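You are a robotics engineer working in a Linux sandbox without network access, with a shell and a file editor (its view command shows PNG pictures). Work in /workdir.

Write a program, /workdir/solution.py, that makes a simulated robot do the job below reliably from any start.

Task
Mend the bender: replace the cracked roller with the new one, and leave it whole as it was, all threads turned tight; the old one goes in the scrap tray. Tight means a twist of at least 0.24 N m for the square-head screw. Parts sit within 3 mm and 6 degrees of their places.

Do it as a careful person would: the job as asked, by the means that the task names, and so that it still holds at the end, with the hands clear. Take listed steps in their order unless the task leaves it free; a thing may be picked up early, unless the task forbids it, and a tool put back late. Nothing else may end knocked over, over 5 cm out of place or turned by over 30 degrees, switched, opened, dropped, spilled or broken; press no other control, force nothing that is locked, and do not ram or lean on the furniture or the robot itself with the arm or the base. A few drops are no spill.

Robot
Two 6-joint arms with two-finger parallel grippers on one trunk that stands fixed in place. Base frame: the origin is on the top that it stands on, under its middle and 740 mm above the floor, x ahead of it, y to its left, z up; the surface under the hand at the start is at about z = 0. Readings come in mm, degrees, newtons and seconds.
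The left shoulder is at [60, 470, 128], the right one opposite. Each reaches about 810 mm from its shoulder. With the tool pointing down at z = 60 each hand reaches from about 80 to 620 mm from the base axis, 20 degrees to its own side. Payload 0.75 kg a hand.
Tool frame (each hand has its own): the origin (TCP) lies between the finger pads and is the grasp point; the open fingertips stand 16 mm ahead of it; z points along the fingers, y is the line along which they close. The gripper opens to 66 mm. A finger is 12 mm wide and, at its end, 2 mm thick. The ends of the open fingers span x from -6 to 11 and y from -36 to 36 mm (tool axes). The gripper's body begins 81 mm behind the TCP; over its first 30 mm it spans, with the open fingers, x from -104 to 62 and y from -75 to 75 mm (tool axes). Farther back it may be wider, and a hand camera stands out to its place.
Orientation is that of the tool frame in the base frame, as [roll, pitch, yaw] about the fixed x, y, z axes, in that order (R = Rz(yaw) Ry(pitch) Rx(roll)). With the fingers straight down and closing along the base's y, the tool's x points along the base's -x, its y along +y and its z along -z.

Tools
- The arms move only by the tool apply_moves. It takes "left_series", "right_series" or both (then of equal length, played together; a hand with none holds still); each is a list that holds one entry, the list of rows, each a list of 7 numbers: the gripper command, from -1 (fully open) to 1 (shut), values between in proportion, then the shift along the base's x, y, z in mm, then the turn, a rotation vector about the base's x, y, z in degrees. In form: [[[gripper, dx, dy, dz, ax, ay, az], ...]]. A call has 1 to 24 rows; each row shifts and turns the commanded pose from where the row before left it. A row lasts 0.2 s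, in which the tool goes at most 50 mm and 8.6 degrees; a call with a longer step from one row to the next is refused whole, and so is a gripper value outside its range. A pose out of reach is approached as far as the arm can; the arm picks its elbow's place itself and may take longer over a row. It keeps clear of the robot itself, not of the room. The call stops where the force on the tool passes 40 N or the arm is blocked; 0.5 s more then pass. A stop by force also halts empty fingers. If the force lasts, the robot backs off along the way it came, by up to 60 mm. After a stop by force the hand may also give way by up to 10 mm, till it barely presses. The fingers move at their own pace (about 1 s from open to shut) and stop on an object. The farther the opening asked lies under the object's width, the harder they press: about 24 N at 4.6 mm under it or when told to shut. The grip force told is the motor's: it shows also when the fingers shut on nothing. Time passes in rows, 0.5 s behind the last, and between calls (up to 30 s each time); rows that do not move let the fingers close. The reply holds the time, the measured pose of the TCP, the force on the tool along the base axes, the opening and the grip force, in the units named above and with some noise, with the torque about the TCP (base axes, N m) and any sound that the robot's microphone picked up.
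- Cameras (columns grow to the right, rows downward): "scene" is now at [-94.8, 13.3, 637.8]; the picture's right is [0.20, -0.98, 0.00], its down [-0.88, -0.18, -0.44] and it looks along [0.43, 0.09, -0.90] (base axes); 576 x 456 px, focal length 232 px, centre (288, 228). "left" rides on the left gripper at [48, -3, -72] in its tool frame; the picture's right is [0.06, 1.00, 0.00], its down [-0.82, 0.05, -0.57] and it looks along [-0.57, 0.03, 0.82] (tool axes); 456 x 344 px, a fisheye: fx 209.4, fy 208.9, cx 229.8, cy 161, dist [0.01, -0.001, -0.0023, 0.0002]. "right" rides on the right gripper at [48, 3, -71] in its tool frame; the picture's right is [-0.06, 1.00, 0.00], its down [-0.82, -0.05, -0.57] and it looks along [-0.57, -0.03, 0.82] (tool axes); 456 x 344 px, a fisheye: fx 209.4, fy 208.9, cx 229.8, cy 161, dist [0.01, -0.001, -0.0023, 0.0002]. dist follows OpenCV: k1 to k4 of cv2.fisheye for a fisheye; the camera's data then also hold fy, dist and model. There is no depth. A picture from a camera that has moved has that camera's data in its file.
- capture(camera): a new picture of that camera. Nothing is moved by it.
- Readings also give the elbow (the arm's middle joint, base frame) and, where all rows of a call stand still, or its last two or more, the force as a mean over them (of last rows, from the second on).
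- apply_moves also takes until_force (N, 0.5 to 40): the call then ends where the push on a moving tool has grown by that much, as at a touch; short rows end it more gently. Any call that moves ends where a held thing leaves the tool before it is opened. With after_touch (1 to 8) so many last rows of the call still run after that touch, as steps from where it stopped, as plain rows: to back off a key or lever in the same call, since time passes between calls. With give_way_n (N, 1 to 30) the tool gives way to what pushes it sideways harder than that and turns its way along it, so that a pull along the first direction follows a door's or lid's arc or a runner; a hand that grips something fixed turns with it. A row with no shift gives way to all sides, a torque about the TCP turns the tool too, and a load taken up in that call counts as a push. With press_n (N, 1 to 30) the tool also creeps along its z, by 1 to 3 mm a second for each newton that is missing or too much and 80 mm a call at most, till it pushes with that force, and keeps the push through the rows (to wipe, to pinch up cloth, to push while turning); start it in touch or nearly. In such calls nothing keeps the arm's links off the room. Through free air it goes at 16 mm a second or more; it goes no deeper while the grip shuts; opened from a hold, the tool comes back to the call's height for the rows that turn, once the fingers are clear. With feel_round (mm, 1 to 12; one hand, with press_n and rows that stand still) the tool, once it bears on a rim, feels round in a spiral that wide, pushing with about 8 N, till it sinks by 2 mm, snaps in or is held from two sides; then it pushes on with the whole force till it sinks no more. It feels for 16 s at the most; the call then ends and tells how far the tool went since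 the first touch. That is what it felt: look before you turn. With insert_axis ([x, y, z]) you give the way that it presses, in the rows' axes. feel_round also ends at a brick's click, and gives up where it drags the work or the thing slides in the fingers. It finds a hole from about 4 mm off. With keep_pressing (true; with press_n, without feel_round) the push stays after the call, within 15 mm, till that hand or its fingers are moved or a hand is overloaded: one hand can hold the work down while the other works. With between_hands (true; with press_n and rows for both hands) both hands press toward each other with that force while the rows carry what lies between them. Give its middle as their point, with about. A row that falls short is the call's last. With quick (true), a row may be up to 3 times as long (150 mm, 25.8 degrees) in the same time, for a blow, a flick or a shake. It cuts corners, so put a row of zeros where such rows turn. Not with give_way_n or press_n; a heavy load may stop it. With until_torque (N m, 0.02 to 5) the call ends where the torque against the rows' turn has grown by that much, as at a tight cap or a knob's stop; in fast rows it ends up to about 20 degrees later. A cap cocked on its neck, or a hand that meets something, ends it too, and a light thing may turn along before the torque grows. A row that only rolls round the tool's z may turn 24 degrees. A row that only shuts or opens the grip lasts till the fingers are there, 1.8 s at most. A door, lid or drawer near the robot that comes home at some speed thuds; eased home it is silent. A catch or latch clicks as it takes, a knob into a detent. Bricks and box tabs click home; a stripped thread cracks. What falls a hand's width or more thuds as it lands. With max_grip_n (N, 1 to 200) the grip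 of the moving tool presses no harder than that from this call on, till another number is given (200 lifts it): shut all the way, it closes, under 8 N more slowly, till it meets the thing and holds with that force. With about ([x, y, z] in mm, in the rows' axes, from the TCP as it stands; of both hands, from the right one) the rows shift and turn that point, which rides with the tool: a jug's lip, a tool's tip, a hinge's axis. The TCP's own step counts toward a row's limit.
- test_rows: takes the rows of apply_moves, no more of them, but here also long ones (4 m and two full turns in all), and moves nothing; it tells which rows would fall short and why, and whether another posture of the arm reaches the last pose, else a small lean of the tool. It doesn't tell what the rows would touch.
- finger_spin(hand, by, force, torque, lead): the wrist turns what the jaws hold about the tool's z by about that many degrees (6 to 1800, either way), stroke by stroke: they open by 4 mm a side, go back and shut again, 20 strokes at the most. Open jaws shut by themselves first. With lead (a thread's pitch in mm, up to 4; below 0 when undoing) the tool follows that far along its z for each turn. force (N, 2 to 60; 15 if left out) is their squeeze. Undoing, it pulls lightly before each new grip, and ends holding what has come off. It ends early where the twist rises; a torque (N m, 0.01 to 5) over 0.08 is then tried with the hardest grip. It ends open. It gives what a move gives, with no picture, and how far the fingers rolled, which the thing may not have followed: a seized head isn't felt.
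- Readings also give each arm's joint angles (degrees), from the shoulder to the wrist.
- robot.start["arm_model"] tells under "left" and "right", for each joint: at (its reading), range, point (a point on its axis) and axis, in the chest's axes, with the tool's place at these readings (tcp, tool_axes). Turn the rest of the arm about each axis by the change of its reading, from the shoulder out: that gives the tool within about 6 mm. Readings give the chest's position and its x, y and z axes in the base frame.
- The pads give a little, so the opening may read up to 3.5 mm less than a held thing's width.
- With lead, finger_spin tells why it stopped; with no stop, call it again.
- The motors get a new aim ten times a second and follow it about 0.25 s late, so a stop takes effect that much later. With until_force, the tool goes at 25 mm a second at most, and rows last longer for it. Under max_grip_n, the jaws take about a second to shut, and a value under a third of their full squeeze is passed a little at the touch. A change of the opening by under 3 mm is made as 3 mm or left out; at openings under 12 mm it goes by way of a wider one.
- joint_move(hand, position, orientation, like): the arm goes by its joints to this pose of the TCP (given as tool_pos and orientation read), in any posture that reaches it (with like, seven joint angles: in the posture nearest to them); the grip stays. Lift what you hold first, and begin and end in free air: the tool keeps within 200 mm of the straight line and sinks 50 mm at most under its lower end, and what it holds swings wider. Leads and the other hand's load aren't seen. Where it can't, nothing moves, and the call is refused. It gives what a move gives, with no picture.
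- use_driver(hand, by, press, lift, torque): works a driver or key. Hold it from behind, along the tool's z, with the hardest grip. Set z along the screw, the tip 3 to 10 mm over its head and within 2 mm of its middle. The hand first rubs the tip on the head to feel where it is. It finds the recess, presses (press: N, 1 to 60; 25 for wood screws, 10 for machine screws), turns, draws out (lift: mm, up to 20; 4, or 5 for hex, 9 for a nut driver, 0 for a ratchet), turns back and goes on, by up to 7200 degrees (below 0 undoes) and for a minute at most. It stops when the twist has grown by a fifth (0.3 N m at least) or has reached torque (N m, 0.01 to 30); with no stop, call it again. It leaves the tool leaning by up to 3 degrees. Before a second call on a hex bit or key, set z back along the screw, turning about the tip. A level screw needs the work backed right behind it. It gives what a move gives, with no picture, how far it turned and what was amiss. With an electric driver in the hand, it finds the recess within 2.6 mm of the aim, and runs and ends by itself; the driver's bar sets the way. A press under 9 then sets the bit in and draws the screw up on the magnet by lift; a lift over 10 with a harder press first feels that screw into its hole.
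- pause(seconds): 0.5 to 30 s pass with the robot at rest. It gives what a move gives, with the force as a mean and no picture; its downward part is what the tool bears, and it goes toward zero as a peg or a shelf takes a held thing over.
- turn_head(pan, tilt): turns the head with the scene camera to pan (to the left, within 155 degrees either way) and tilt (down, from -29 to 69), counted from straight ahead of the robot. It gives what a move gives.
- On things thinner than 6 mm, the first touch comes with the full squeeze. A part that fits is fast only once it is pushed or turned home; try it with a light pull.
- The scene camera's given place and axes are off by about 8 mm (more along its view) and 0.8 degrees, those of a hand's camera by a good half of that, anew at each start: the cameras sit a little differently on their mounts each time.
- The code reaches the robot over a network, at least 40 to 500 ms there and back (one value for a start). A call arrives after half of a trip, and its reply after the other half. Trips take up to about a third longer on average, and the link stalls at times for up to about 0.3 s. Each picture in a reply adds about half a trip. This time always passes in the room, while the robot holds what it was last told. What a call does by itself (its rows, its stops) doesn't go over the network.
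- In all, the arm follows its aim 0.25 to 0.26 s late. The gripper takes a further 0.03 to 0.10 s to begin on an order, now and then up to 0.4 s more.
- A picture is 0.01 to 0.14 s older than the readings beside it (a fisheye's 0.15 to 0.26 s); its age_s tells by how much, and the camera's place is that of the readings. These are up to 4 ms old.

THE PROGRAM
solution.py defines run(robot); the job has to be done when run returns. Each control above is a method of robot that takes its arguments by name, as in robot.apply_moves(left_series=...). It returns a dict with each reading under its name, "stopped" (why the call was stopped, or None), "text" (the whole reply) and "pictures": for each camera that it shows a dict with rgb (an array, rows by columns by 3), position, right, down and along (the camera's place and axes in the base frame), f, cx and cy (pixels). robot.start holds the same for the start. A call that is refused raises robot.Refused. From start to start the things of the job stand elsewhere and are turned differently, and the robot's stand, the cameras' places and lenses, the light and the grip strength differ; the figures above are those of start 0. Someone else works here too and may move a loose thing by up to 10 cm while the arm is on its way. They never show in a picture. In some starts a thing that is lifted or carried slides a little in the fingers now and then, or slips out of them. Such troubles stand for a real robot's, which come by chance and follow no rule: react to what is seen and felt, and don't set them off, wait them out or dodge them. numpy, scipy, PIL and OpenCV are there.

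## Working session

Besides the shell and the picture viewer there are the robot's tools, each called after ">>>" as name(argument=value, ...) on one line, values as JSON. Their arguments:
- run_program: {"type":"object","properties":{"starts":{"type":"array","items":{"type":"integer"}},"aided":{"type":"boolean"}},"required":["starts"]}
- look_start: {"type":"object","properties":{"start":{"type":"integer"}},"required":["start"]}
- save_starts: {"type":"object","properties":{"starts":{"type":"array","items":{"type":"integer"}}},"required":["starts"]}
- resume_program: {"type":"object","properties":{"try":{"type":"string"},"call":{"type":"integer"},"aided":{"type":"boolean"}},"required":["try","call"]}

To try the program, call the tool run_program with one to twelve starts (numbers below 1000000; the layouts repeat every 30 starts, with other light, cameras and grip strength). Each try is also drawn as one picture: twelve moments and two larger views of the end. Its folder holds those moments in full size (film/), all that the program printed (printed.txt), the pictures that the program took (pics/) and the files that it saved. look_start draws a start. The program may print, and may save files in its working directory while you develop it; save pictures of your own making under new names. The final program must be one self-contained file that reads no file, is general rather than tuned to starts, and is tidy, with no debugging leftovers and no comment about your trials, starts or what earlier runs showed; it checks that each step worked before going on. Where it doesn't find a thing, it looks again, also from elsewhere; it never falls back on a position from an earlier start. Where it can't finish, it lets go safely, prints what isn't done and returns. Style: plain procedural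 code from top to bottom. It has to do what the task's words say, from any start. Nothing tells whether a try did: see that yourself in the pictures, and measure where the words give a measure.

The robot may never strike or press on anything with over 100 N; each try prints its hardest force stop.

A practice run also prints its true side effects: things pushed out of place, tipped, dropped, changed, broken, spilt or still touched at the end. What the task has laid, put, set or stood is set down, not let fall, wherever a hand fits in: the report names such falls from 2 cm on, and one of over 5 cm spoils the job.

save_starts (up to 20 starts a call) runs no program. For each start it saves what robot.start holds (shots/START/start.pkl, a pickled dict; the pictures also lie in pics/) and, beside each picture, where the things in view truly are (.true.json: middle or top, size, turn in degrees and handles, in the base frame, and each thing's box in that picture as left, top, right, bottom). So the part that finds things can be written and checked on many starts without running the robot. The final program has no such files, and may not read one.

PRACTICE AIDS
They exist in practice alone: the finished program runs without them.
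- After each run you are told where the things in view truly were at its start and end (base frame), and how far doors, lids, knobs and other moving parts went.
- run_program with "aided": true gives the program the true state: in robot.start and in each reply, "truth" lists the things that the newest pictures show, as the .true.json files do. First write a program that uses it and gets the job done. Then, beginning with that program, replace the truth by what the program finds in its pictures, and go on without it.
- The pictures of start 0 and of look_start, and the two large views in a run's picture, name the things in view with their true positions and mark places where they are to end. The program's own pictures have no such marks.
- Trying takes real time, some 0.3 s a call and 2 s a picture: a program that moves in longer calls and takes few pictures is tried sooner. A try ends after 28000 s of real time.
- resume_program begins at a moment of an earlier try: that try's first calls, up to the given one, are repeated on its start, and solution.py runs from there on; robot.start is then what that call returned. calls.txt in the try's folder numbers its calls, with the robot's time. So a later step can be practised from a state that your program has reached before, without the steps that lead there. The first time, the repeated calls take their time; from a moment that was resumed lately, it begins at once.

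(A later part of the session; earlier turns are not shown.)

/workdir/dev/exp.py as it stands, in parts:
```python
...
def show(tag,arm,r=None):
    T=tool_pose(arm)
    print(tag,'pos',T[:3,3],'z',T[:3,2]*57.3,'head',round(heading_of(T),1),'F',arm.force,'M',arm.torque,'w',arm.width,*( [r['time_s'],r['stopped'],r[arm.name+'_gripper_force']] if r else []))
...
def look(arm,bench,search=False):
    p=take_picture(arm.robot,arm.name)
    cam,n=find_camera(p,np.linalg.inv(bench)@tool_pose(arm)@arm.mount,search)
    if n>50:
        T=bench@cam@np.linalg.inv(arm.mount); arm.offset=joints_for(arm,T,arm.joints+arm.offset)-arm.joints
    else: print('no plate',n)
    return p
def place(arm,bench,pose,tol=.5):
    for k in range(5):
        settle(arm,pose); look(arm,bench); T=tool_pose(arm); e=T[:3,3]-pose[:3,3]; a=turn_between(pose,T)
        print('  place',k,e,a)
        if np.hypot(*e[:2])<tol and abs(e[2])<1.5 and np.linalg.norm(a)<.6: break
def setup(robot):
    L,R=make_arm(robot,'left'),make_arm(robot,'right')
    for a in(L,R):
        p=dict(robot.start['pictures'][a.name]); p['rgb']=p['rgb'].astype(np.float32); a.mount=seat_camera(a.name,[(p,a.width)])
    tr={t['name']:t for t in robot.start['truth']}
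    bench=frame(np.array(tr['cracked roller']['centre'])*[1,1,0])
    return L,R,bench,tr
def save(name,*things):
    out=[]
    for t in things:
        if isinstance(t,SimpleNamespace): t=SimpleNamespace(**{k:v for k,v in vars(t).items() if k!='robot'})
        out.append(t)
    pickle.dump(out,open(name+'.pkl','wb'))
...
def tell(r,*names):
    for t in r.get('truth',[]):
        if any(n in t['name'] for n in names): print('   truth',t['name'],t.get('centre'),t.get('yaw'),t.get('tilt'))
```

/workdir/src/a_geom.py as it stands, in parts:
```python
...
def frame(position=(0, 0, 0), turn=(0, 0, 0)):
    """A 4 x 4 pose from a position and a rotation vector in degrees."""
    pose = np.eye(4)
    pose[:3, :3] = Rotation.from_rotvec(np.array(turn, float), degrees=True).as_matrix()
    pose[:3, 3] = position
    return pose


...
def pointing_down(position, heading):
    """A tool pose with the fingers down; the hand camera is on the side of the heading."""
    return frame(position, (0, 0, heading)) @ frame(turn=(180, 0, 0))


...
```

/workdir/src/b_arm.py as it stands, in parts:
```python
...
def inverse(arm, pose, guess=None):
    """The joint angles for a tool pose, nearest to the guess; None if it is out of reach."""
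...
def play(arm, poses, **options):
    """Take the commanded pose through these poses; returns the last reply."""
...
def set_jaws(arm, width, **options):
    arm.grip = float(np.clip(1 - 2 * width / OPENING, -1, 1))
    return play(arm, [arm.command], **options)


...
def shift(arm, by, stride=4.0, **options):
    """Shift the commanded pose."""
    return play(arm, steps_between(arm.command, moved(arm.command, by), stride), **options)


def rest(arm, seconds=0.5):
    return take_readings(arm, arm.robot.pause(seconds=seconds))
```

```bash
cd /workdir && ls && cat src/a_geom.py && cat src/b_arm.py
```

```text
dev
grips.txt
pics
runs
shots
solution.py
src
start0
"""Mend the bench bar bender: change its cracked roller for the new one."""
from types import SimpleNamespace

import cv2
import numpy as np
from scipy.ndimage import gaussian_filter1d, map_coordinates
from scipy.spatial.transform import Rotation

UP = np.array([0.0, 0.0, 1.0])


class Trouble(Exception):
    """A step did not work and could not be put right."""


# ---------------------------------------------------------------- geometry

def frame(position=(0, 0, 0), turn=(0, 0, 0)):
    """A 4 x 4 pose from a position and a rotation vector in degrees."""
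    pose = np.eye(4)
    pose[:3, :3] = Rotation.from_rotvec(np.array(turn, float), degrees=True).as_matrix()
    pose[:3, 3] = position
    return pose


def turn_between(start, end):
    """The rotation vector (degrees, outer axes) that takes one pose's axes to the other's."""
    return Rotation.from_matrix(end[:3, :3] @ start[:3, :3].T).as_rotvec(degrees=True)


def moved(pose, shift=(0, 0, 0), turn=(0, 0, 0)):
    """The pose shifted, and turned about its own origin, in the outer axes."""
    result = frame(pose[:3, 3] + shift, turn)
    result[:3, :3] = result[:3, :3] @ pose[:3, :3]
    return result


def lifted(pose, height):
    return moved(pose, height * UP)


def carry(pose, points):
    """Points given in a pose's axes, in the outer axes."""
    return np.asarray(points, float) @ pose[:3, :3].T + pose[:3, 3]


def pointing_down(position, heading):
    """A tool pose with the fingers down; the hand camera is on the side of the heading."""
    return frame(position, (0, 0, heading)) @ frame(turn=(180, 0, 0))


def heading_of(pose):
    return np.degrees(np.arctan2(pose[1, 0], pose[0, 0]))


def wrap(angle, period=360.0):
    return (angle + period / 2) % period - period / 2


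def unit(vectors):
    return vectors / (np.linalg.norm(vectors, axis=-1, keepdims=True) + 1e-12)


def outward(angles):
    """Level unit vectors at these angles (degrees)."""
    angles = np.radians(angles)
    return np.stack([np.cos(angles), np.sin(angles), np.zeros_like(angles)], -1)


# ---------------------------------------------------------------- arms

JOINTS = [0, 1, 3, 4, 5, 6]
PLAY = np.array([0.25, 1.15, 0.8, 0.25, 0.45, 0.3])     # degrees that friction holds each joint back
OPENING = 66.0
TIP = 16.0                                              # fingertips ahead of the TCP


def make_arm(robot, name):
    start = robot.start
    model = start["arm_model"][name]
    chest = np.array(start["chest position"])
    home = frame(chest + model["tcp"])
    home[:3, :3] = Rotation.from_matrix(np.array(model["tool_axes"]).T).as_matrix()
    arm = SimpleNamespace(
        robot=robot, name=name, home=home, at=np.array(model["at"])[JOINTS],
        points=np.array(model["point"])[JOINTS] + chest, axes=unit(np.array(model["axis"])[JOINTS]),
        limits=np.array(model["range"])[JOINTS], grip=-1.0,
        offset=np.zeros(6),     # true joint angles less the read ones
        sag=np.zeros(6))        # read joint angles less the commanded ones
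    take_readings(arm, start)
    arm.command = arm.read
    arm.mount = np.linalg.inv(arm.read) @ camera_pose(start["pictures"][name])
    return arm


def forward(arm, joints):
    """The tool pose at these joint angles, and its Jacobian (mm and degrees per degree)."""
    pose, axes, points = np.eye(4), [], []
    for angle, axis, point in zip(joints - arm.at, arm.axes, arm.points):
        axes.append(pose[:3, :3] @ axis)
        points.append(carry(pose, point))
        link = frame(turn=axis * angle)
        link[:3, 3] = point - link[:3, :3] @ point
        pose = pose @ link
    pose = pose @ arm.home
    return pose, np.vstack([np.radians(np.cross(axes, pose[:3, 3] - points)).T, np.transpose(axes)])


def inverse(arm, pose, guess=None):
    """The joint angles for a tool pose, nearest to the guess; None if it is out of reach."""
    joints = np.array(arm.joints if guess is None else guess)
    for _ in range(60):
        now, jacobian = forward(arm, joints)
        miss = np.r_[pose[:3, 3] - now[:3, 3], turn_between(now, pose)]
        if np.abs(miss).max() < 1e-3:
            return joints
        step = np.linalg.solve(jacobian.T @ jacobian + 1e-5 * np.eye(6), jacobian.T @ miss)
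        joints += step * min(1.0, 15.0 / np.abs(step).max())
    return None


def joints_for(arm, pose, guess=None):
    joints = inverse(arm, pose, guess)
    if joints is None:
        raise Trouble(f"the {arm.name} hand does not reach {pose[:3, 3].round()}")
    return joints


def take_readings(arm, reply):
    arm.read = frame(reply[arm.name + "_tool_pos"])
    arm.read[:3, :3] = Rotation.from_euler("xyz", reply[arm.name + "_orientation"], degrees=True).as_matrix()
    arm.joints = np.array(reply[arm.name + "_joint angles"])[JOINTS]
    exact = inverse(arm, arm.read)
    arm.joints = arm.joints if exact is None else exact
    arm.width = reply[arm.name + "_gripper_width"]
    arm.force = np.array(reply.get(arm.name + "_mean force", reply[arm.name + "_ft_force"]))
    arm.torque = np.array(reply[arm.name + "_ft_torque"])
    return reply


def tool_pose(arm):
    """Where the tool truly is, as far as the camera has taught the joints' offsets."""
    return forward(arm, arm.joints + arm.offset)[0]


def steps_between(start, end, stride=25.0):
    """Poses along the straight way, each a row apart."""
    shift, turn = end[:3, 3] - start[:3, 3], turn_between(start, end)
    count = int(max(1, np.ceil(np.linalg.norm(shift) / stride), np.ceil(np.linalg.norm(turn) / 8.0)))
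    return [moved(start, shift * k / count, turn * k / count) for k in range(1, count + 1)]


def play(arm, poses, **options):
    """Take the commanded pose through these poses; returns the last reply."""
    for first in range(0, len(poses), 24):
        rows = []
        for pose in poses[first:first + 24]:
            row = np.r_[arm.grip, pose[:3, 3] - arm.command[:3, 3], turn_between(arm.command, pose)]
            rows.append(row.tolist())
            arm.command = pose
        reply = take_readings(arm, arm.robot.apply_moves(**{arm.name + "_series": [rows]}, **options))
        if reply["stopped"]:
            break
    return reply


def set_jaws(arm, width, **options):
    arm.grip = float(np.clip(1 - 2 * width / OPENING, -1, 1))
    return play(arm, [arm.command], **options)


def command_for(arm, pose):
    """The commanded joint angles that bring the tool truly to this pose."""
    return joints_for(arm, pose, arm.joints + arm.offset) - arm.offset - arm.sag


def go(arm, pose, stride=25.0):
    """Move in a straight line through free air."""
    return play(arm, steps_between(arm.command, forward(arm, command_for(arm, pose))[0], stride))


def settle(arm, pose):
    """Come to a pose from just above it, with every joint's friction taken up the way down."""
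    joints = command_for(arm, pose)
    sense = np.where(np.linalg.solve(forward(arm, joints)[1], [0, 0, -1, 0, 0, 0]) < -0.005, -1, 1)
    run_up = [forward(arm, joints - sense * (2 * PLAY + 0.8) * part)[0] for part in (1, 1, 1, 0.5, 0.3, 0.2, 0.1, 0)]
    reply = play(arm, steps_between(arm.command, run_up[0]) + run_up[1:] + run_up[-1:])
    arm.sag = arm.joints - joints
    return reply


def shift(arm, by, stride=4.0, **options):
    """Shift the commanded pose."""
    return play(arm, steps_between(arm.command, moved(arm.command, by), stride), **options)


def rest(arm, seconds=0.5):
    return take_readings(arm, arm.robot.pause(seconds=seconds))
```

```bash
cd /workdir && cat src/c_see.py && cat dev/lib.py && cat dev/exp.py && cat solution.py
```

```text
# ---------------------------------------------------------------- cameras

def camera_pose(picture):
    pose = frame(picture["position"])
    axes = np.column_stack([picture["right"], picture["down"], picture["along"]])
    pose[:3, :3] = Rotation.from_matrix(axes).as_matrix()
    return pose


def lens_stretch(picture, angle):
    return 1 + sum(k * angle ** (2 * n + 2) for n, k in enumerate(picture["dist"]))


def project(picture, points):
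    """The pixels of points given in the camera's axes."""
    x, y, z = np.moveaxis(np.asarray(points, float), -1, 0)
    if picture.get("model") == "fisheye":
        radius = np.hypot(x, y) + 1e-9
        angle = np.arctan2(radius, z)
        scale = angle * lens_stretch(picture, angle) / radius
    else:
        scale = 1 / np.maximum(z, 1e-6)
    return np.stack([picture["cx"] + picture["f"] * scale * x,
                     picture["cy"] + picture.get("fy", picture["f"]) * scale * y], -1)


def pixels_of(picture, camera, points):
    return project(picture, carry(np.linalg.inv(camera), points))


def sample(image, pixels):
    """The image's values at these pixels; nan outside of it."""
    where = [pixels[..., 1], pixels[..., 0]]
    if image.ndim == 2:
        return map_coordinates(image, where, order=1, cval=np.nan)
    return np.stack([sample(image[..., k], pixels) for k in range(image.shape[2])], -1)


def take_picture(robot, camera):
    picture = dict(robot.capture(camera=camera)["pictures"][camera])
    picture["rgb"] = np.asarray(picture["rgb"], np.float32)
    return picture


def across(picture, pose, points, tangents, normals):
    """The pixels of edge points and, for each, the picture's direction across the edge."""
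    pixels = project(picture, carry(pose, points))
    along = unit(project(picture, carry(pose, points + 0.1 * tangents)) - pixels)
    sideways = np.stack([along[:, 1], -along[:, 0]], -1)
    outside = project(picture, carry(pose, points + 0.1 * normals)) - pixels
    return pixels, sideways * np.where((outside * sideways).sum(1) < 0, -1, 1)[:, None]


def profiles(image, pixels, directions, reach):
    """The image along short lines, at quarter pixels; also the distances along them."""
    distances = np.arange(-reach - 3, reach + 3.01, 0.25)
    return distances, sample(image, pixels[:, None] + distances[:, None] * directions[:, None])


def peaks(distances, strength):
    """For each line the distance and height of its highest peak (0 if it has none)."""
    inner = np.nan_to_num(strength[:, 12:-12])
    before, middle, after = inner[:, :-2], inner[:, 1:-1], inner[:, 2:]
    height = np.where((middle > before) & (middle >= after), middle, 0)
    best, lines = height.argmax(1), np.arange(len(inner))
    low, top, high = before[lines, best], middle[lines, best], after[lines, best]
    between = np.clip(0.5 * (low - high) / np.minimum(low - 2 * top + high, -1e-9), -1, 1)
    return distances[13 + best] + 0.25 * between, height[lines, best]


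def slope(lines):
    return 4 * gaussian_filter1d(lines, 3, axis=1, order=1, truncate=3)


def fit(misses, values, scale, spread):
    """Robust least squares of misses(values), in pixels; values are expected within spread of 0."""
    values, stiffness = np.array(values, float), 1 / np.square(spread)
    for _ in range(4):
        miss = misses(values)
        jacobian = np.column_stack([(misses(values + 1e-3 * step) - miss) / 1e-3 for step in np.eye(len(values))])
        weighted = jacobian.T / (scale ** 2 + miss ** 2)
        values -= np.linalg.solve(weighted @ jacobian + np.diag(stiffness), weighted @ miss + stiffness * values)
    return values, misses(values)


# ---------------------------------------------------------------- the hand camera's seat

MOUNTS = {"left": frame((47.5, -2.8, -72.3), (-28.09, -26.44, 83.64)),
          "right": frame((47.5, 2.8, -71.3), (-26.89, -28.53, 90.22))}
FINGER_EDGES = [((19.9, 28.87, -45.65), (7.88, 2.74, 14.44), 0.15, 0.97, (0, 0, 1)),
                ((-5.41, 0.95, 6.67), (-30.3, 7.89, -61.78), 0.04, 0.9, (-1, 0, 0))]


def finger_outline(width):
    """Points on the fingers' outline in the tool's axes, with its tangents and outward normals."""
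    points, tangents, normals = [], [], []
    for side in ([1, -1, 1], [1, 1, 1]):
        for start, end, first, last, normal in FINGER_EDGES:
            run = np.subtract(end, start)
            for part in np.linspace(first, last, 20):
                points.append((start + run * part + [0, width / 2, 0]) * side)
                tangents.append(unit(run * side))
                normals.append(np.add(normal, (1, 0, 0) if normal[2] else (0, -1, 0)) * side)
    return np.array(points), np.array(tangents), np.array(normals, float)


def seat_camera(name, views):
    """The hand camera's pose on its tool, from (picture, opening) pairs that show the bare fingers."""
    def tool_in_camera(values):
        return np.linalg.inv(moved(MOUNTS[name], values[:3], values[3:]))

    values = np.zeros(6)
    for reach in (22, 14, 8, 4, 2, 2):
        found = []
        for picture, width in views:
            points, tangents, normals = finger_outline(width)
            pixels, directions = across(picture, tool_in_camera(values), points, tangents, normals)
            rgb = picture["rgb"]
            image = np.log(rgb.max(2) + 40) if reach > 3 else rgb.mean(2) / 100
            distances, lines = profiles(image, pixels, directions, reach)
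            distance, height = peaks(distances, slope(lines))
            good = height > 0.05
            found.append((picture, points[good], (pixels + distance[:, None] * directions)[good], directions[good]))

        def misses(values):
            return np.concatenate([((project(picture, carry(tool_in_camera(values), points)) - pixels) * directions).sum(1)
                                   for picture, points, pixels, directions in found])

        values, miss = fit(misses, values, reach / 5, [4, 3, 5, 0.3, 0.3, 0.3])
    share = (np.abs(miss) < 0.5).sum() / (80 * len(views))
    return np.linalg.inv(tool_in_camera(values)) if share > 0.6 else None


# ---------------------------------------------------------------- the bender's plate as a landmark

PLATE = (-64.8, 64.8, -180.0, 80.0)         # from the post: least and greatest x and y
PLATE_TOP = 12.0
LABEL = (-58.7, -42.1, -133.8, -47.6)
BOLTS = [(50.6, -166.7), (-50.6, -166.7), (50.6, 67.0), (-50.6, 25.6)]


def rectangle_edges(box, height, spacing):
    """Points round a level rectangle, and the outward normals there."""
    x0, x1, y0, y1 = box
    xs, ys = np.arange(x0 + 3, x1 - 2, spacing), np.arange(y0 + 3, y1 - 2, spacing)
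    edges = [((x, y, height), (0, sign, 0)) for y, sign in ((y0, -1), (y1, 1)) for x in xs]
    edges += [((x, y, height), (sign, 0, 0)) for x, sign in ((x0, -1), (x1, 1)) for y in ys]
    return np.array(edges, float).transpose(1, 0, 2)


def plate_marks(eye):
    """What shows of the plate from this place: points, normals out of the blue, and which are thin lines."""
    rim, rim_normals = rectangle_edges(PLATE, PLATE_TOP, 6.0)
    rim[((eye - rim) * rim_normals).sum(1) > 0, 2] = 0.0
    label, label_normals = rectangle_edges(LABEL, PLATE_TOP, 5.0)
    points, normals = [rim, label], [rim_normals, -label_normals]
    around = outward(np.arange(0.0, 360, 45))
    for x, y in BOLTS:
        points.append(6 * around + (x, y, PLATE_TOP + 1))
        normals.append(-around)
    edge_count = sum(map(len, points))
    for step in range(12):
        ray, side = outward(90.0 - 15 * step), outward(180.0 - 15 * step)
        radii = np.arange(48.5 if step % 3 else 42.5, 55, 3.0)
        points.append(radii[:, None] * ray + PLATE_TOP * UP)
        normals.append(np.tile(side, (len(radii), 1)))
    points, normals = np.vstack(points), np.vstack(normals)
    return points, normals, np.arange(len(points)) >= edge_count


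def blueness(rgb):
    return (rgb[..., 2] - rgb[..., 0]) / (rgb[..., 2] + rgb[..., 0] + 20)


def fit_plate(picture, camera, reaches):
    """Refine a camera pose (plate axes) on the plate's marks; returns it and how many marks agree."""
    points, normals, thin = plate_marks(camera[:3, 3])
    tangents, values = np.cross(normals, UP), np.zeros(6)

    def plate_in_camera(values):
        return np.linalg.inv(camera @ frame((0, 0, 100)) @ frame(values[:3], values[3:]) @ frame((0, 0, -100)))

    for reach in reaches:
        pixels, directions = across(picture, plate_in_camera(values), points, tangents, normals)
        distances, lines = profiles(picture["rgb"], pixels, directions, reach)
        red, blue = lines[..., 0], blueness(lines) > 0.12
        level = gaussian_filter1d(red, 8, axis=1, truncate=1.5) + 30
        edges = slope(red) * np.roll(blue, 10, 1)
        ridges = -4 * np.gradient(slope(red), axis=1) * np.roll(blue, 12, 1) * np.roll(blue, -12, 1)
        distance, height = peaks(distances, np.where(thin[:, None], ridges, edges) / level)
        good = height > 0.04
        if good.sum() < 20:
            return camera, 0
        seen = (pixels + distance[:, None] * directions)[good]

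        def misses(values):
            return ((project(picture, carry(plate_in_camera(values), points[good])) - seen) * directions[good]).sum(1)

        values, miss = fit(misses, values, reach / 5, [10, 10, 10, 4, 4, 4])
    return np.linalg.inv(plate_in_camera(values)), int((np.abs(miss) < 0.6).sum())


def find_camera(picture, guess, search):
    """The camera's pose in the plate's axes, from a guess that is good to a few pixels or, with search, rough."""
    starts = [guess]
    if search:
        starts += [guess @ frame(turn=(a, b, c)) for a in (-6, 0, 6) for b in (-6, 0, 6) for c in (-4, 4)]
    camera = max((fit_plate(picture, start, (14, 8, 4) if search else (8, 4)) for start in starts), key=lambda f: f[1])[0]
    return fit_plate(picture, camera, (3, 2, 2))


import glob as _g
for _f in sorted(_g.glob('/workdir/src/[a-y]_*.py')): exec(compile(open(_f).read(),_f,'exec'))
import pickle, json, time, os, sys
from PIL import Image
np.set_printoptions(linewidth=200,suppress=True,precision=2)
def start_of(i):
    s=pickle.load(open(f'/workdir/shots/{i}/start.pkl','rb'))
    for p in s['pictures'].values(): p['rgb']=p['rgb'].astype(np.float32)
    return s
def truth_of(i): return {t['name']:t for t in json.load(open(f'/workdir/shots/{i}/pics/000_scene.true.json'))['things']}
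def loadpic(path):
    p=json.load(open(path.replace('.png','.json'))); p['rgb']=np.array(Image.open(path).convert('RGB')).astype(np.float32); return p
exec(open('/workdir/dev/lib.py').read())
def show(tag,arm,r=None):
    T=tool_pose(arm)
    print(tag,'pos',T[:3,3],'z',T[:3,2]*57.3,'head',round(heading_of(T),1),'F',arm.force,'M',arm.torque,'w',arm.width,*( [r['time_s'],r['stopped'],r[arm.name+'_gripper_force']] if r else []))
def extra(r):
    print('   >>',[l for l in r['text'].split('\n') if not l.startswith(('left_','right_','chest','head pan','time_s'))])
def look(arm,bench,search=False):
    p=take_picture(arm.robot,arm.name)
    cam,n=find_camera(p,np.linalg.inv(bench)@tool_pose(arm)@arm.mount,search)
    if n>50:
        T=bench@cam@np.linalg.inv(arm.mount); arm.offset=joints_for(arm,T,arm.joints+arm.offset)-arm.joints
    else: print('no plate',n)
    return p
def place(arm,bench,pose,tol=.5):
    for k in range(5):
        settle(arm,pose); look(arm,bench); T=tool_pose(arm); e=T[:3,3]-pose[:3,3]; a=turn_between(pose,T)
        print('  place',k,e,a)
        if np.hypot(*e[:2])<tol and abs(e[2])<1.5 and np.linalg.norm(a)<.6: break
def setup(robot):
    L,R=make_arm(robot,'left'),make_arm(robot,'right')
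    for a in(L,R):
        p=dict(robot.start['pictures'][a.name]); p['rgb']=p['rgb'].astype(np.float32); a.mount=seat_camera(a.name,[(p,a.width)])
    tr={t['name']:t for t in robot.start['truth']}
    bench=frame(np.array(tr['cracked roller']['centre'])*[1,1,0])
    return L,R,bench,tr
def save(name,*things):
    out=[]
    for t in things:
        if isinstance(t,SimpleNamespace): t=SimpleNamespace(**{k:v for k,v in vars(t).items() if k!='robot'})
        out.append(t)
    pickle.dump(out,open(name+'.pkl','wb'))
def restore(robot,path):
    out=pickle.load(open(path,'rb'))
    for t in out:
        if isinstance(t,SimpleNamespace): t.robot=robot
    return out
def tell(r,*names):
    for t in r.get('truth',[]):
        if any(n in t['name'] for n in names): print('   truth',t['name'],t.get('centre'),t.get('yaw'),t.get('tilt'))
exec(open('/workdir/dev/exp.py').read())
def run(robot):
    L,R,bench,tr=setup(robot); P=bench[:3,3]
    go(R,pointing_down((300,-300,220),180))
    G=pointing_down(P+[0,0,120],90); go(L,G); rest(L); q0=command_for(L,G)
    sense = np.where(np.linalg.solve(forward(L, q0)[1], [0, 0, -1, 0, 0, 0]) < -0.005, -1, 1)
    rng=np.random.default_rng(0)
    B=2*PLAY+.8
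    profs={'A':[B*p for p in (1,1,1,.5,.3,.2,.1,0,0)],'C':[B*p for p in (1,1,1,0,0)],'E':[B*p for p in (1,1,1,.5,0,0)],
      'F':[B*p for p in (1,1,1,.66,.33,0,0)],
      'slow':[B]*3+[np.ones(6)*x for x in (.8,.7,.6,.5,.4,.3,.2,.1,0,0)],
      'dith':[(PLAY*1.6+.2)*(-1)**(i//2)*(1-(i//2)/8) for i in range(16)]+[0*B]*2,
      'buzz':[B]*3+[np.ones(6)*(.8-.08*i)+(PLAY*.5)*(i%2) for i in range(11)]+[0*B]}
    for name,pr in profs.items():
        E=[];X=[]
        for k in range(8):
            q=q0+rng.uniform(-.2,.2,6); Ts=[forward(L,q-sense*b)[0] for b in pr]
            play(L,steps_between(L.command,Ts[0],45)+Ts[1:]); E.append(L.joints-q); X.append(L.read[:3,3]-Ts[-1][:3,3])
        r=rest(L,1); drift=L.read[:3,3]-Ts[-1][:3,3]-X[-1]
        E=np.array(E)[1:];X=np.array(X)[1:]; print(name,'mean',E.mean(0),'std',E.std(0),'xyz',X.std(0),'drift',drift)
```

View /workdir/start0/pics/000_scene.png

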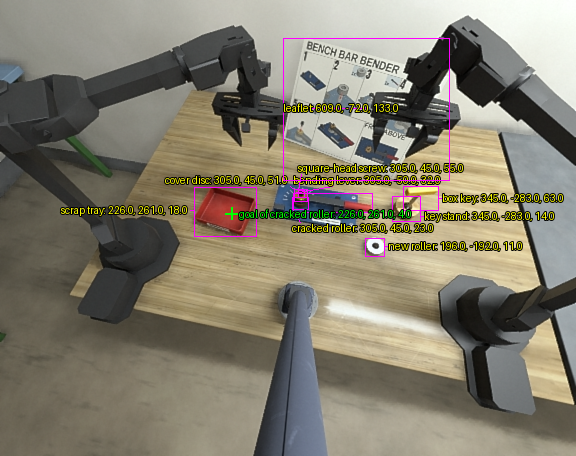

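```bash
cd /workdir && ls runs runs/*/pics | head -150; cat dev/mont.py; cat shots/0/pics/000_scene.true.json
```

```text
runs:
003_start0
004_start0
004_start9
005_start0
005_start4
005_start9
006_start9
007_start9
008_start0
008_start1
008_start2
008_start3
008_start4
008_start5
008_start6
008_start7
009_start7
010_start7
010_start9

runs/003_start0/pics:
000_left.json
000_left.png
000_right.json
000_right.png
000_scene.json
000_scene.png
006_left.json
006_left.png
008_left.json
008_left.png
010_left.json
010_left.png
013_left.json
013_left.png
015_left.json
015_left.png
017_left.json
017_left.png
020_left.json
020_left.png
023_left.json
023_left.png
025_left.json
025_left.png
027_left.json
027_left.png
030_left.json
030_left.png
034_left.json
034_left.png
036_left.json
036_left.png
039_left.json
039_left.png
041_left.json
041_left.png

runs/004_start0/pics:
000_left.json
000_left.png
000_right.json
000_right.png
000_scene.json
000_scene.png
131_left.json
131_left.png
134_left.json
134_left.png
136_left.json
136_left.png
138_left.json
138_left.png
140_left.json
140_left.png
142_left.json
142_left.png
145_left.json
145_left.png
147_left.json
147_left.png
149_left.json
149_left.png
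151_left.json
151_left.png
154_left.json
154_left.png
156_left.json
156_left.png
158_left.json
158_left.png
160_left.json
160_left.png
162_left.json
162_left.png
165_left.json
165_left.png
167_left.json
167_left.png
169_left.json
169_left.png
171_left.json
171_left.png
173_left.json
173_left.png
177_left.json
177_left.png
180_left.json
180_left.png
183_left.json
183_left.png
187_left.json
187_left.png
190_left.json
190_left.png
193_left.json
193_left.png
197_left.json
197_left.png
200_left.json
200_left.png
207_left.json
207_left.png
210_left.json
210_left.png
213_left.json
213_left.png
217_left.json
217_left.png
220_left.json
220_left.png
223_left.json
223_left.png
227_right.json
227_right.png
230_right.json
230_right.png
233_right.json
233_right.png
236_right.json
236_right.png
240_right.json
240_right.png
243_right.json
243_right.png

runs/004_start9/pics:
000_left.json
000_left.png
import sys,glob
from PIL import Image, ImageDraw
def mont(files,out,cols=4,scale=1.0,crop=None):
    ims=[Image.open(f).convert('RGB') for f in files]
    if crop: ims=[i.crop(crop) for i in ims]
    w,h=int(ims[0].width*scale),int(ims[0].height*scale)
    rows=(len(ims)+cols-1)//cols
    M=Image.new('RGB',(w*cols,h*rows))
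    for n,(i,f) in enumerate(zip(ims,files)):
        i=i.resize((w,h),Image.LANCZOS); ImageDraw.Draw(i).text((3,3),f.split('/')[-1],fill=(255,0,255))
        M.paste(i,(w*(n%cols),h*(n//cols)))
    M.save(out)
if __name__=='__main__':
    out=sys.argv[1]; cols=int(sys.argv[2]); scale=float(sys.argv[3])
    crop=None if sys.argv[4]=='-' else tuple(map(int,sys.argv[4].split(',')))
    mont(sys.argv[5:],out,cols,scale,crop)
{"time_s": 0.0, "things": [{"name": "new roller", "centre": [196.0, -192.0, 11.0], "size": [50.0, 50.0, 22.0], "yaw": 172.0, "tilt": 0, "foot_top_z": [0.0, 22.0], "box": [365, 238, 384, 256]}, {"name": "bending lever", "centre": [305.0, -50.0, 32.0], "size": [235.0, 44.0, 38.0], "yaw": -90.0, "tilt": 0, "foot_top_z": [13.0, 51.0], "box": [293, 193, 372, 212]}, {"name": "cover disc", "centre": [305.0, 45.0, 51.0], "size": [38.0, 38.0, 8.0], "yaw": -90.0, "tilt": 0, "foot_top_z": [47.0, 55.0], "box": [294, 189, 307, 201]}, {"name": "square-head screw", "centre": [305.0, 45.0, 55.0], "size": [18.0, 18.0, 29.0], "yaw": -90.0, "tilt": 0, "foot_top_z": [40.0, 69.0], "box": [298, 190, 304, 197]}, {"name": "cracked roller", "centre": [305.0, 45.0, 23.0], "size": [50.0, 50.0, 22.0], "yaw": -90.0, "tilt": 0, "foot_top_z": [12.0, 34.0], "box": [292, 197, 308, 209]}, {"name": "bender scrap", "top": [226.0, 261.0, 4.0], "size": [144.0, 114.0], "yaw": -97.0}, {"name": "box key", "centre": [345.0, -283.0, 63.0], "size": [85.0, 24.0, 110.0], "yaw": -74.0, "tilt": 0, "foot_top_z": [8.0, 118.0], "box": [403, 186, 438, 210]}, {"name": "scrap tray", "centre": [226.0, 261.0, 18.0], "size": [150.0, 120.0, 35.0], "yaw": -97.0, "tilt": 0, "foot_top_z": [0.0, 35.0], "box": [194, 187, 256, 236]}, {"name": "key stand", "centre": [345.0, -283.0, 14.0], "size": [72.0, 72.0, 28.0],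 "yaw": -74.0, "tilt": 0, "foot_top_z": [0.0, 28.0], "box": [392, 196, 420, 221]}, {"name": "leaflet", "centre": [609.0, -72.0, 133.0], "size": [420.0, 193.0, 265.0], "yaw": -105.0, "tilt": 0, "foot_top_z": [0.0, 265.0], "box": [283, 38, 449, 180]}]}
```

```bash
cd /workdir && python dev/mont.py pics/m.png 3 1.0 - runs/003_start0/pics/0{06,13,20,27,34,41}_left.png
```

```text
(no output)
```

View /workdir/pics/m.png

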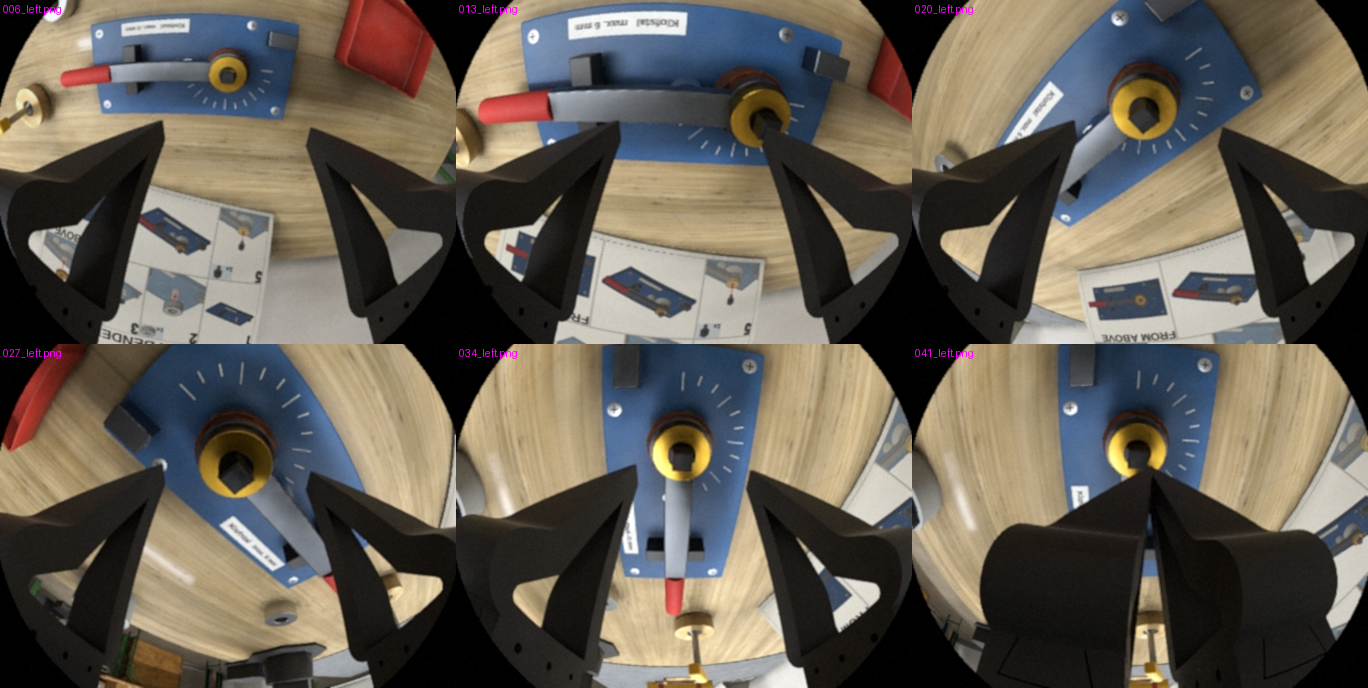

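```bash
cd /workdir && cat > solution.py <<'EOF'
exec(open('/workdir/dev/exp.py').read())
def roll(arm,axis_pt,angle,rise=0,step=20):
    n=int(np.ceil(abs(angle)/step)); c=arm.command
    poses=[c@frame((0,0,-rise*k/n),(0,0,-angle*k/n)) for k in range(1,n+1)]
    return play(arm,poses)
def run(robot):
    L,R,bench,tr=setup(robot); P=bench[:3,3]
    go(R,pointing_down((300,-300,220),180))
    go(L,pointing_down(P+[0,0,130],90)); rest(L); look(L,bench,True)
    for h in (0,90,180,270): print(h,inverse(L,pointing_down(P+[0,0,100],h)))
    G=pointing_down(P+[0,0,100],90)@frame((-1.5,0,0))
    place(L,bench,G)
    set_jaws(L,24)
    shift(L,(0,0,-22)); show('down',L,rest(L))
    for k in range(9):
        r=set_jaws(L,0); show('grip',L,r)
        r=roll(L,P,180,0.6); show('turned',L,r)
        r=shift(L,(0,0,2)); show('pull',L,r)
        tell(robot.capture(camera='left'),'screw')
        shift(L,(0,0,-2))
        set_jaws(L,26); roll(L,P,-180)
        tell(robot.capture(camera='left'),'screw')
    save('st',L,R,bench)
EOF
```

```text
(no output)
```

>>> run_program(starts=[9], aided=true)

```text
start 9: the program ran to its end; ended at 100 s after 89 calls; force stops 0; side effects: none; picture: runs/011_start9/film.png
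truly, at the start (base frame, mm): new roller middle [135.0, -165.0, 11.0], turned 180.0 degrees; bending lever middle [305.0, -50.0, 32.0], turned -90.0 degrees; cover disc middle [305.0, 45.0, 51.0], turned -90.0 degrees; square-head screw middle [305.0, 45.0, 55.0], turned -90.0 degrees; cracked roller middle [305.0, 45.0, 23.0], turned -90.0 degrees; bender scrap top [306.0, 317.0, 4.0], turned -82.0 degrees; box key middle [290.0, -339.0, 63.0], turned -79.0 degrees; scrap tray middle [306.0, 317.0, 18.0], turned -82.0 degrees; leaflet middle [608.0, -157.0, 133.0], turned -102.0 degrees; key stand middle [290.0, -339.0, 14.0], turned -79.0 degrees
truly, at the end (base frame, mm): new roller middle [135.0, -165.0, 11.0], turned 180.0 degrees; bending lever middle [305.0, -50.0, 32.0], turned -90.0 degrees; cover disc middle [304.0, 46.0, 51.0], turned 60.0 degrees; square-head screw middle [305.0, 45.0, 60.0], turned 75.0 degrees; cracked roller middle [305.0, 45.0, 23.0], turned -90.0 degrees; bender scrap top [306.0, 317.0, 4.0], turned -82.0 degrees; box key middle [290.0, -339.0, 63.0], turned -79.0 degrees; key stand middle [290.0, -339.0, 14.0], turned -79.0 degrees; scrap tray middle [306.0, 317.0, 18.0], turned -82.0 degrees; leaflet middle [608.0, -157.0, 133.0], turned -102.0 degrees
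 [ -0.35   0.98 -57.29] head 89.6 F [-0.66  3.5  -0.75] M [-0.15 -0.08  0.  ] w 16.3 59.0 None 32.9
turned pos [304.48  44.51  72.36] z [  1.67   1.82 -57.25] head -90.8 F [ 0.2  1.2 -2.1] M [-0.18  0.04  0.  ] w 16.3 61.3 None 32.5
pull pos [304.48  44.4   72.37] z [  1.68   1.9  -57.24] head -90.4 F [ 0.5  2.  -2.9] M [-0.34 -0.03  0.05] w 16.3 62.1 None 32.5
   truth square-head screw [305.0, 45.0, 58.0] 73.0 0
   truth square-head screw [305.0, 45.0, 58.0] 73.0 0
grip pos [304.91  46.95  72.05] z [ -0.25   0.95 -57.29] head 89.8 F [-0.92  3.8  -0.64] M [-0.09 -0.09 -0.01] w 16.3 67.3 None 32.9
turned pos [304.55  44.42  72.73] z [  1.64   1.54 -57.26] head -91.1 F [ 1.7 -1.3 -0.9] M [-0.11  0.   -0.04] w 16.3 69.6 None 32.7
pull pos [304.55  44.42  72.83] z [  1.64   1.53 -57.26] head -90.8 F [ 1.8 -2.3 -5.1] M [-0.27 -0.23 -0.05] w 16.3 70.4 None 32.9
   truth square-head screw [305.0, 45.0, 59.0] -105.0 0
   truth square-head screw [305.0, 45.0, 59.0] -105.0 0
grip pos [304.91  46.28  73.7 ] z [ -0.44   0.98 -57.29] head 89.9 F [-1.64  4.24 -0.4 ] M [-0.08 -0.05 -0.01] w 16.3 75.6 None 33.0
turned pos [304.51  45.05  74.42] z [  1.48   1.86 -57.25] head -91.1 F [ 0.1  1.8 -7.1] M [-0.15  0.06 -0.02] w 16.3 78.0 None 32.9
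pull pos [304.52  45.05  74.43] z [  1.49   1.95 -57.25] head -90.7 F [ 0.   3.5 -8.7] M [-0.31 -0.03 -0.01] w 16.3 78.7 None 33.3
   truth square-head screw [305.0, 45.0, 59.0] 75.0 0
   truth square-head screw [305.0, 45.0, 59.0] 75.0 0
grip pos [305.04  47.15  73.86] z [ -0.24   1.07 -57.29] head 89.7 F [-0.69  3.64 -0.41] M [-0.1  -0.11  0.06] w 16.3 83.9 None 33.4
turned pos [304.49  44.32  74.65] z [  1.67   1.73 -57.25] head -90.9 F [ 0.1  2.1 -0.9] M [-0.2   0.05  0.  ] w 16.3 86.3 None 33.6
pull pos [304.59  44.33  74.64] z [  1.58   1.83 -57.25] head -90.6 F [ 0.2  3.  -3.3] M [-0.32 -0.1  -0.04] w 16.3 87.0 None 33.0
   truth square-head screw [305.0, 45.0, 60.0] -105.0 0
   truth square-head screw [305.0, 45.0, 60.0] -105.0 0
grip pos [304.84  47.08  73.23] z [ -0.42   1.17 -57.29] head 90.0 F [-0.31  3.63 -1.53] M [-0.12 -0.12 -0.03] w 16.3 92.2 None 33.3
turned pos [303.06  45.6   77.4 ] z [  1.3    1.98 -57.25] head -90.9 F [-3.3  5.5 -2. ] M [-0.14 -0.06 -0.02] w 16.3 94.6 None 32.7
pull pos [302.57  45.41  78.29] z [  1.22   2.08 -57.25] head -90.6 F [-1.8  5.9 -1.5] M [-0.11 -0.06 -0.02] w 16.3 95.3 None 33.0
   truth square-head screw [303.0, 47.0, 65.0] 77.0 4
   truth square-head screw [305.0, 45.0, 60.0] 75.0 0
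```

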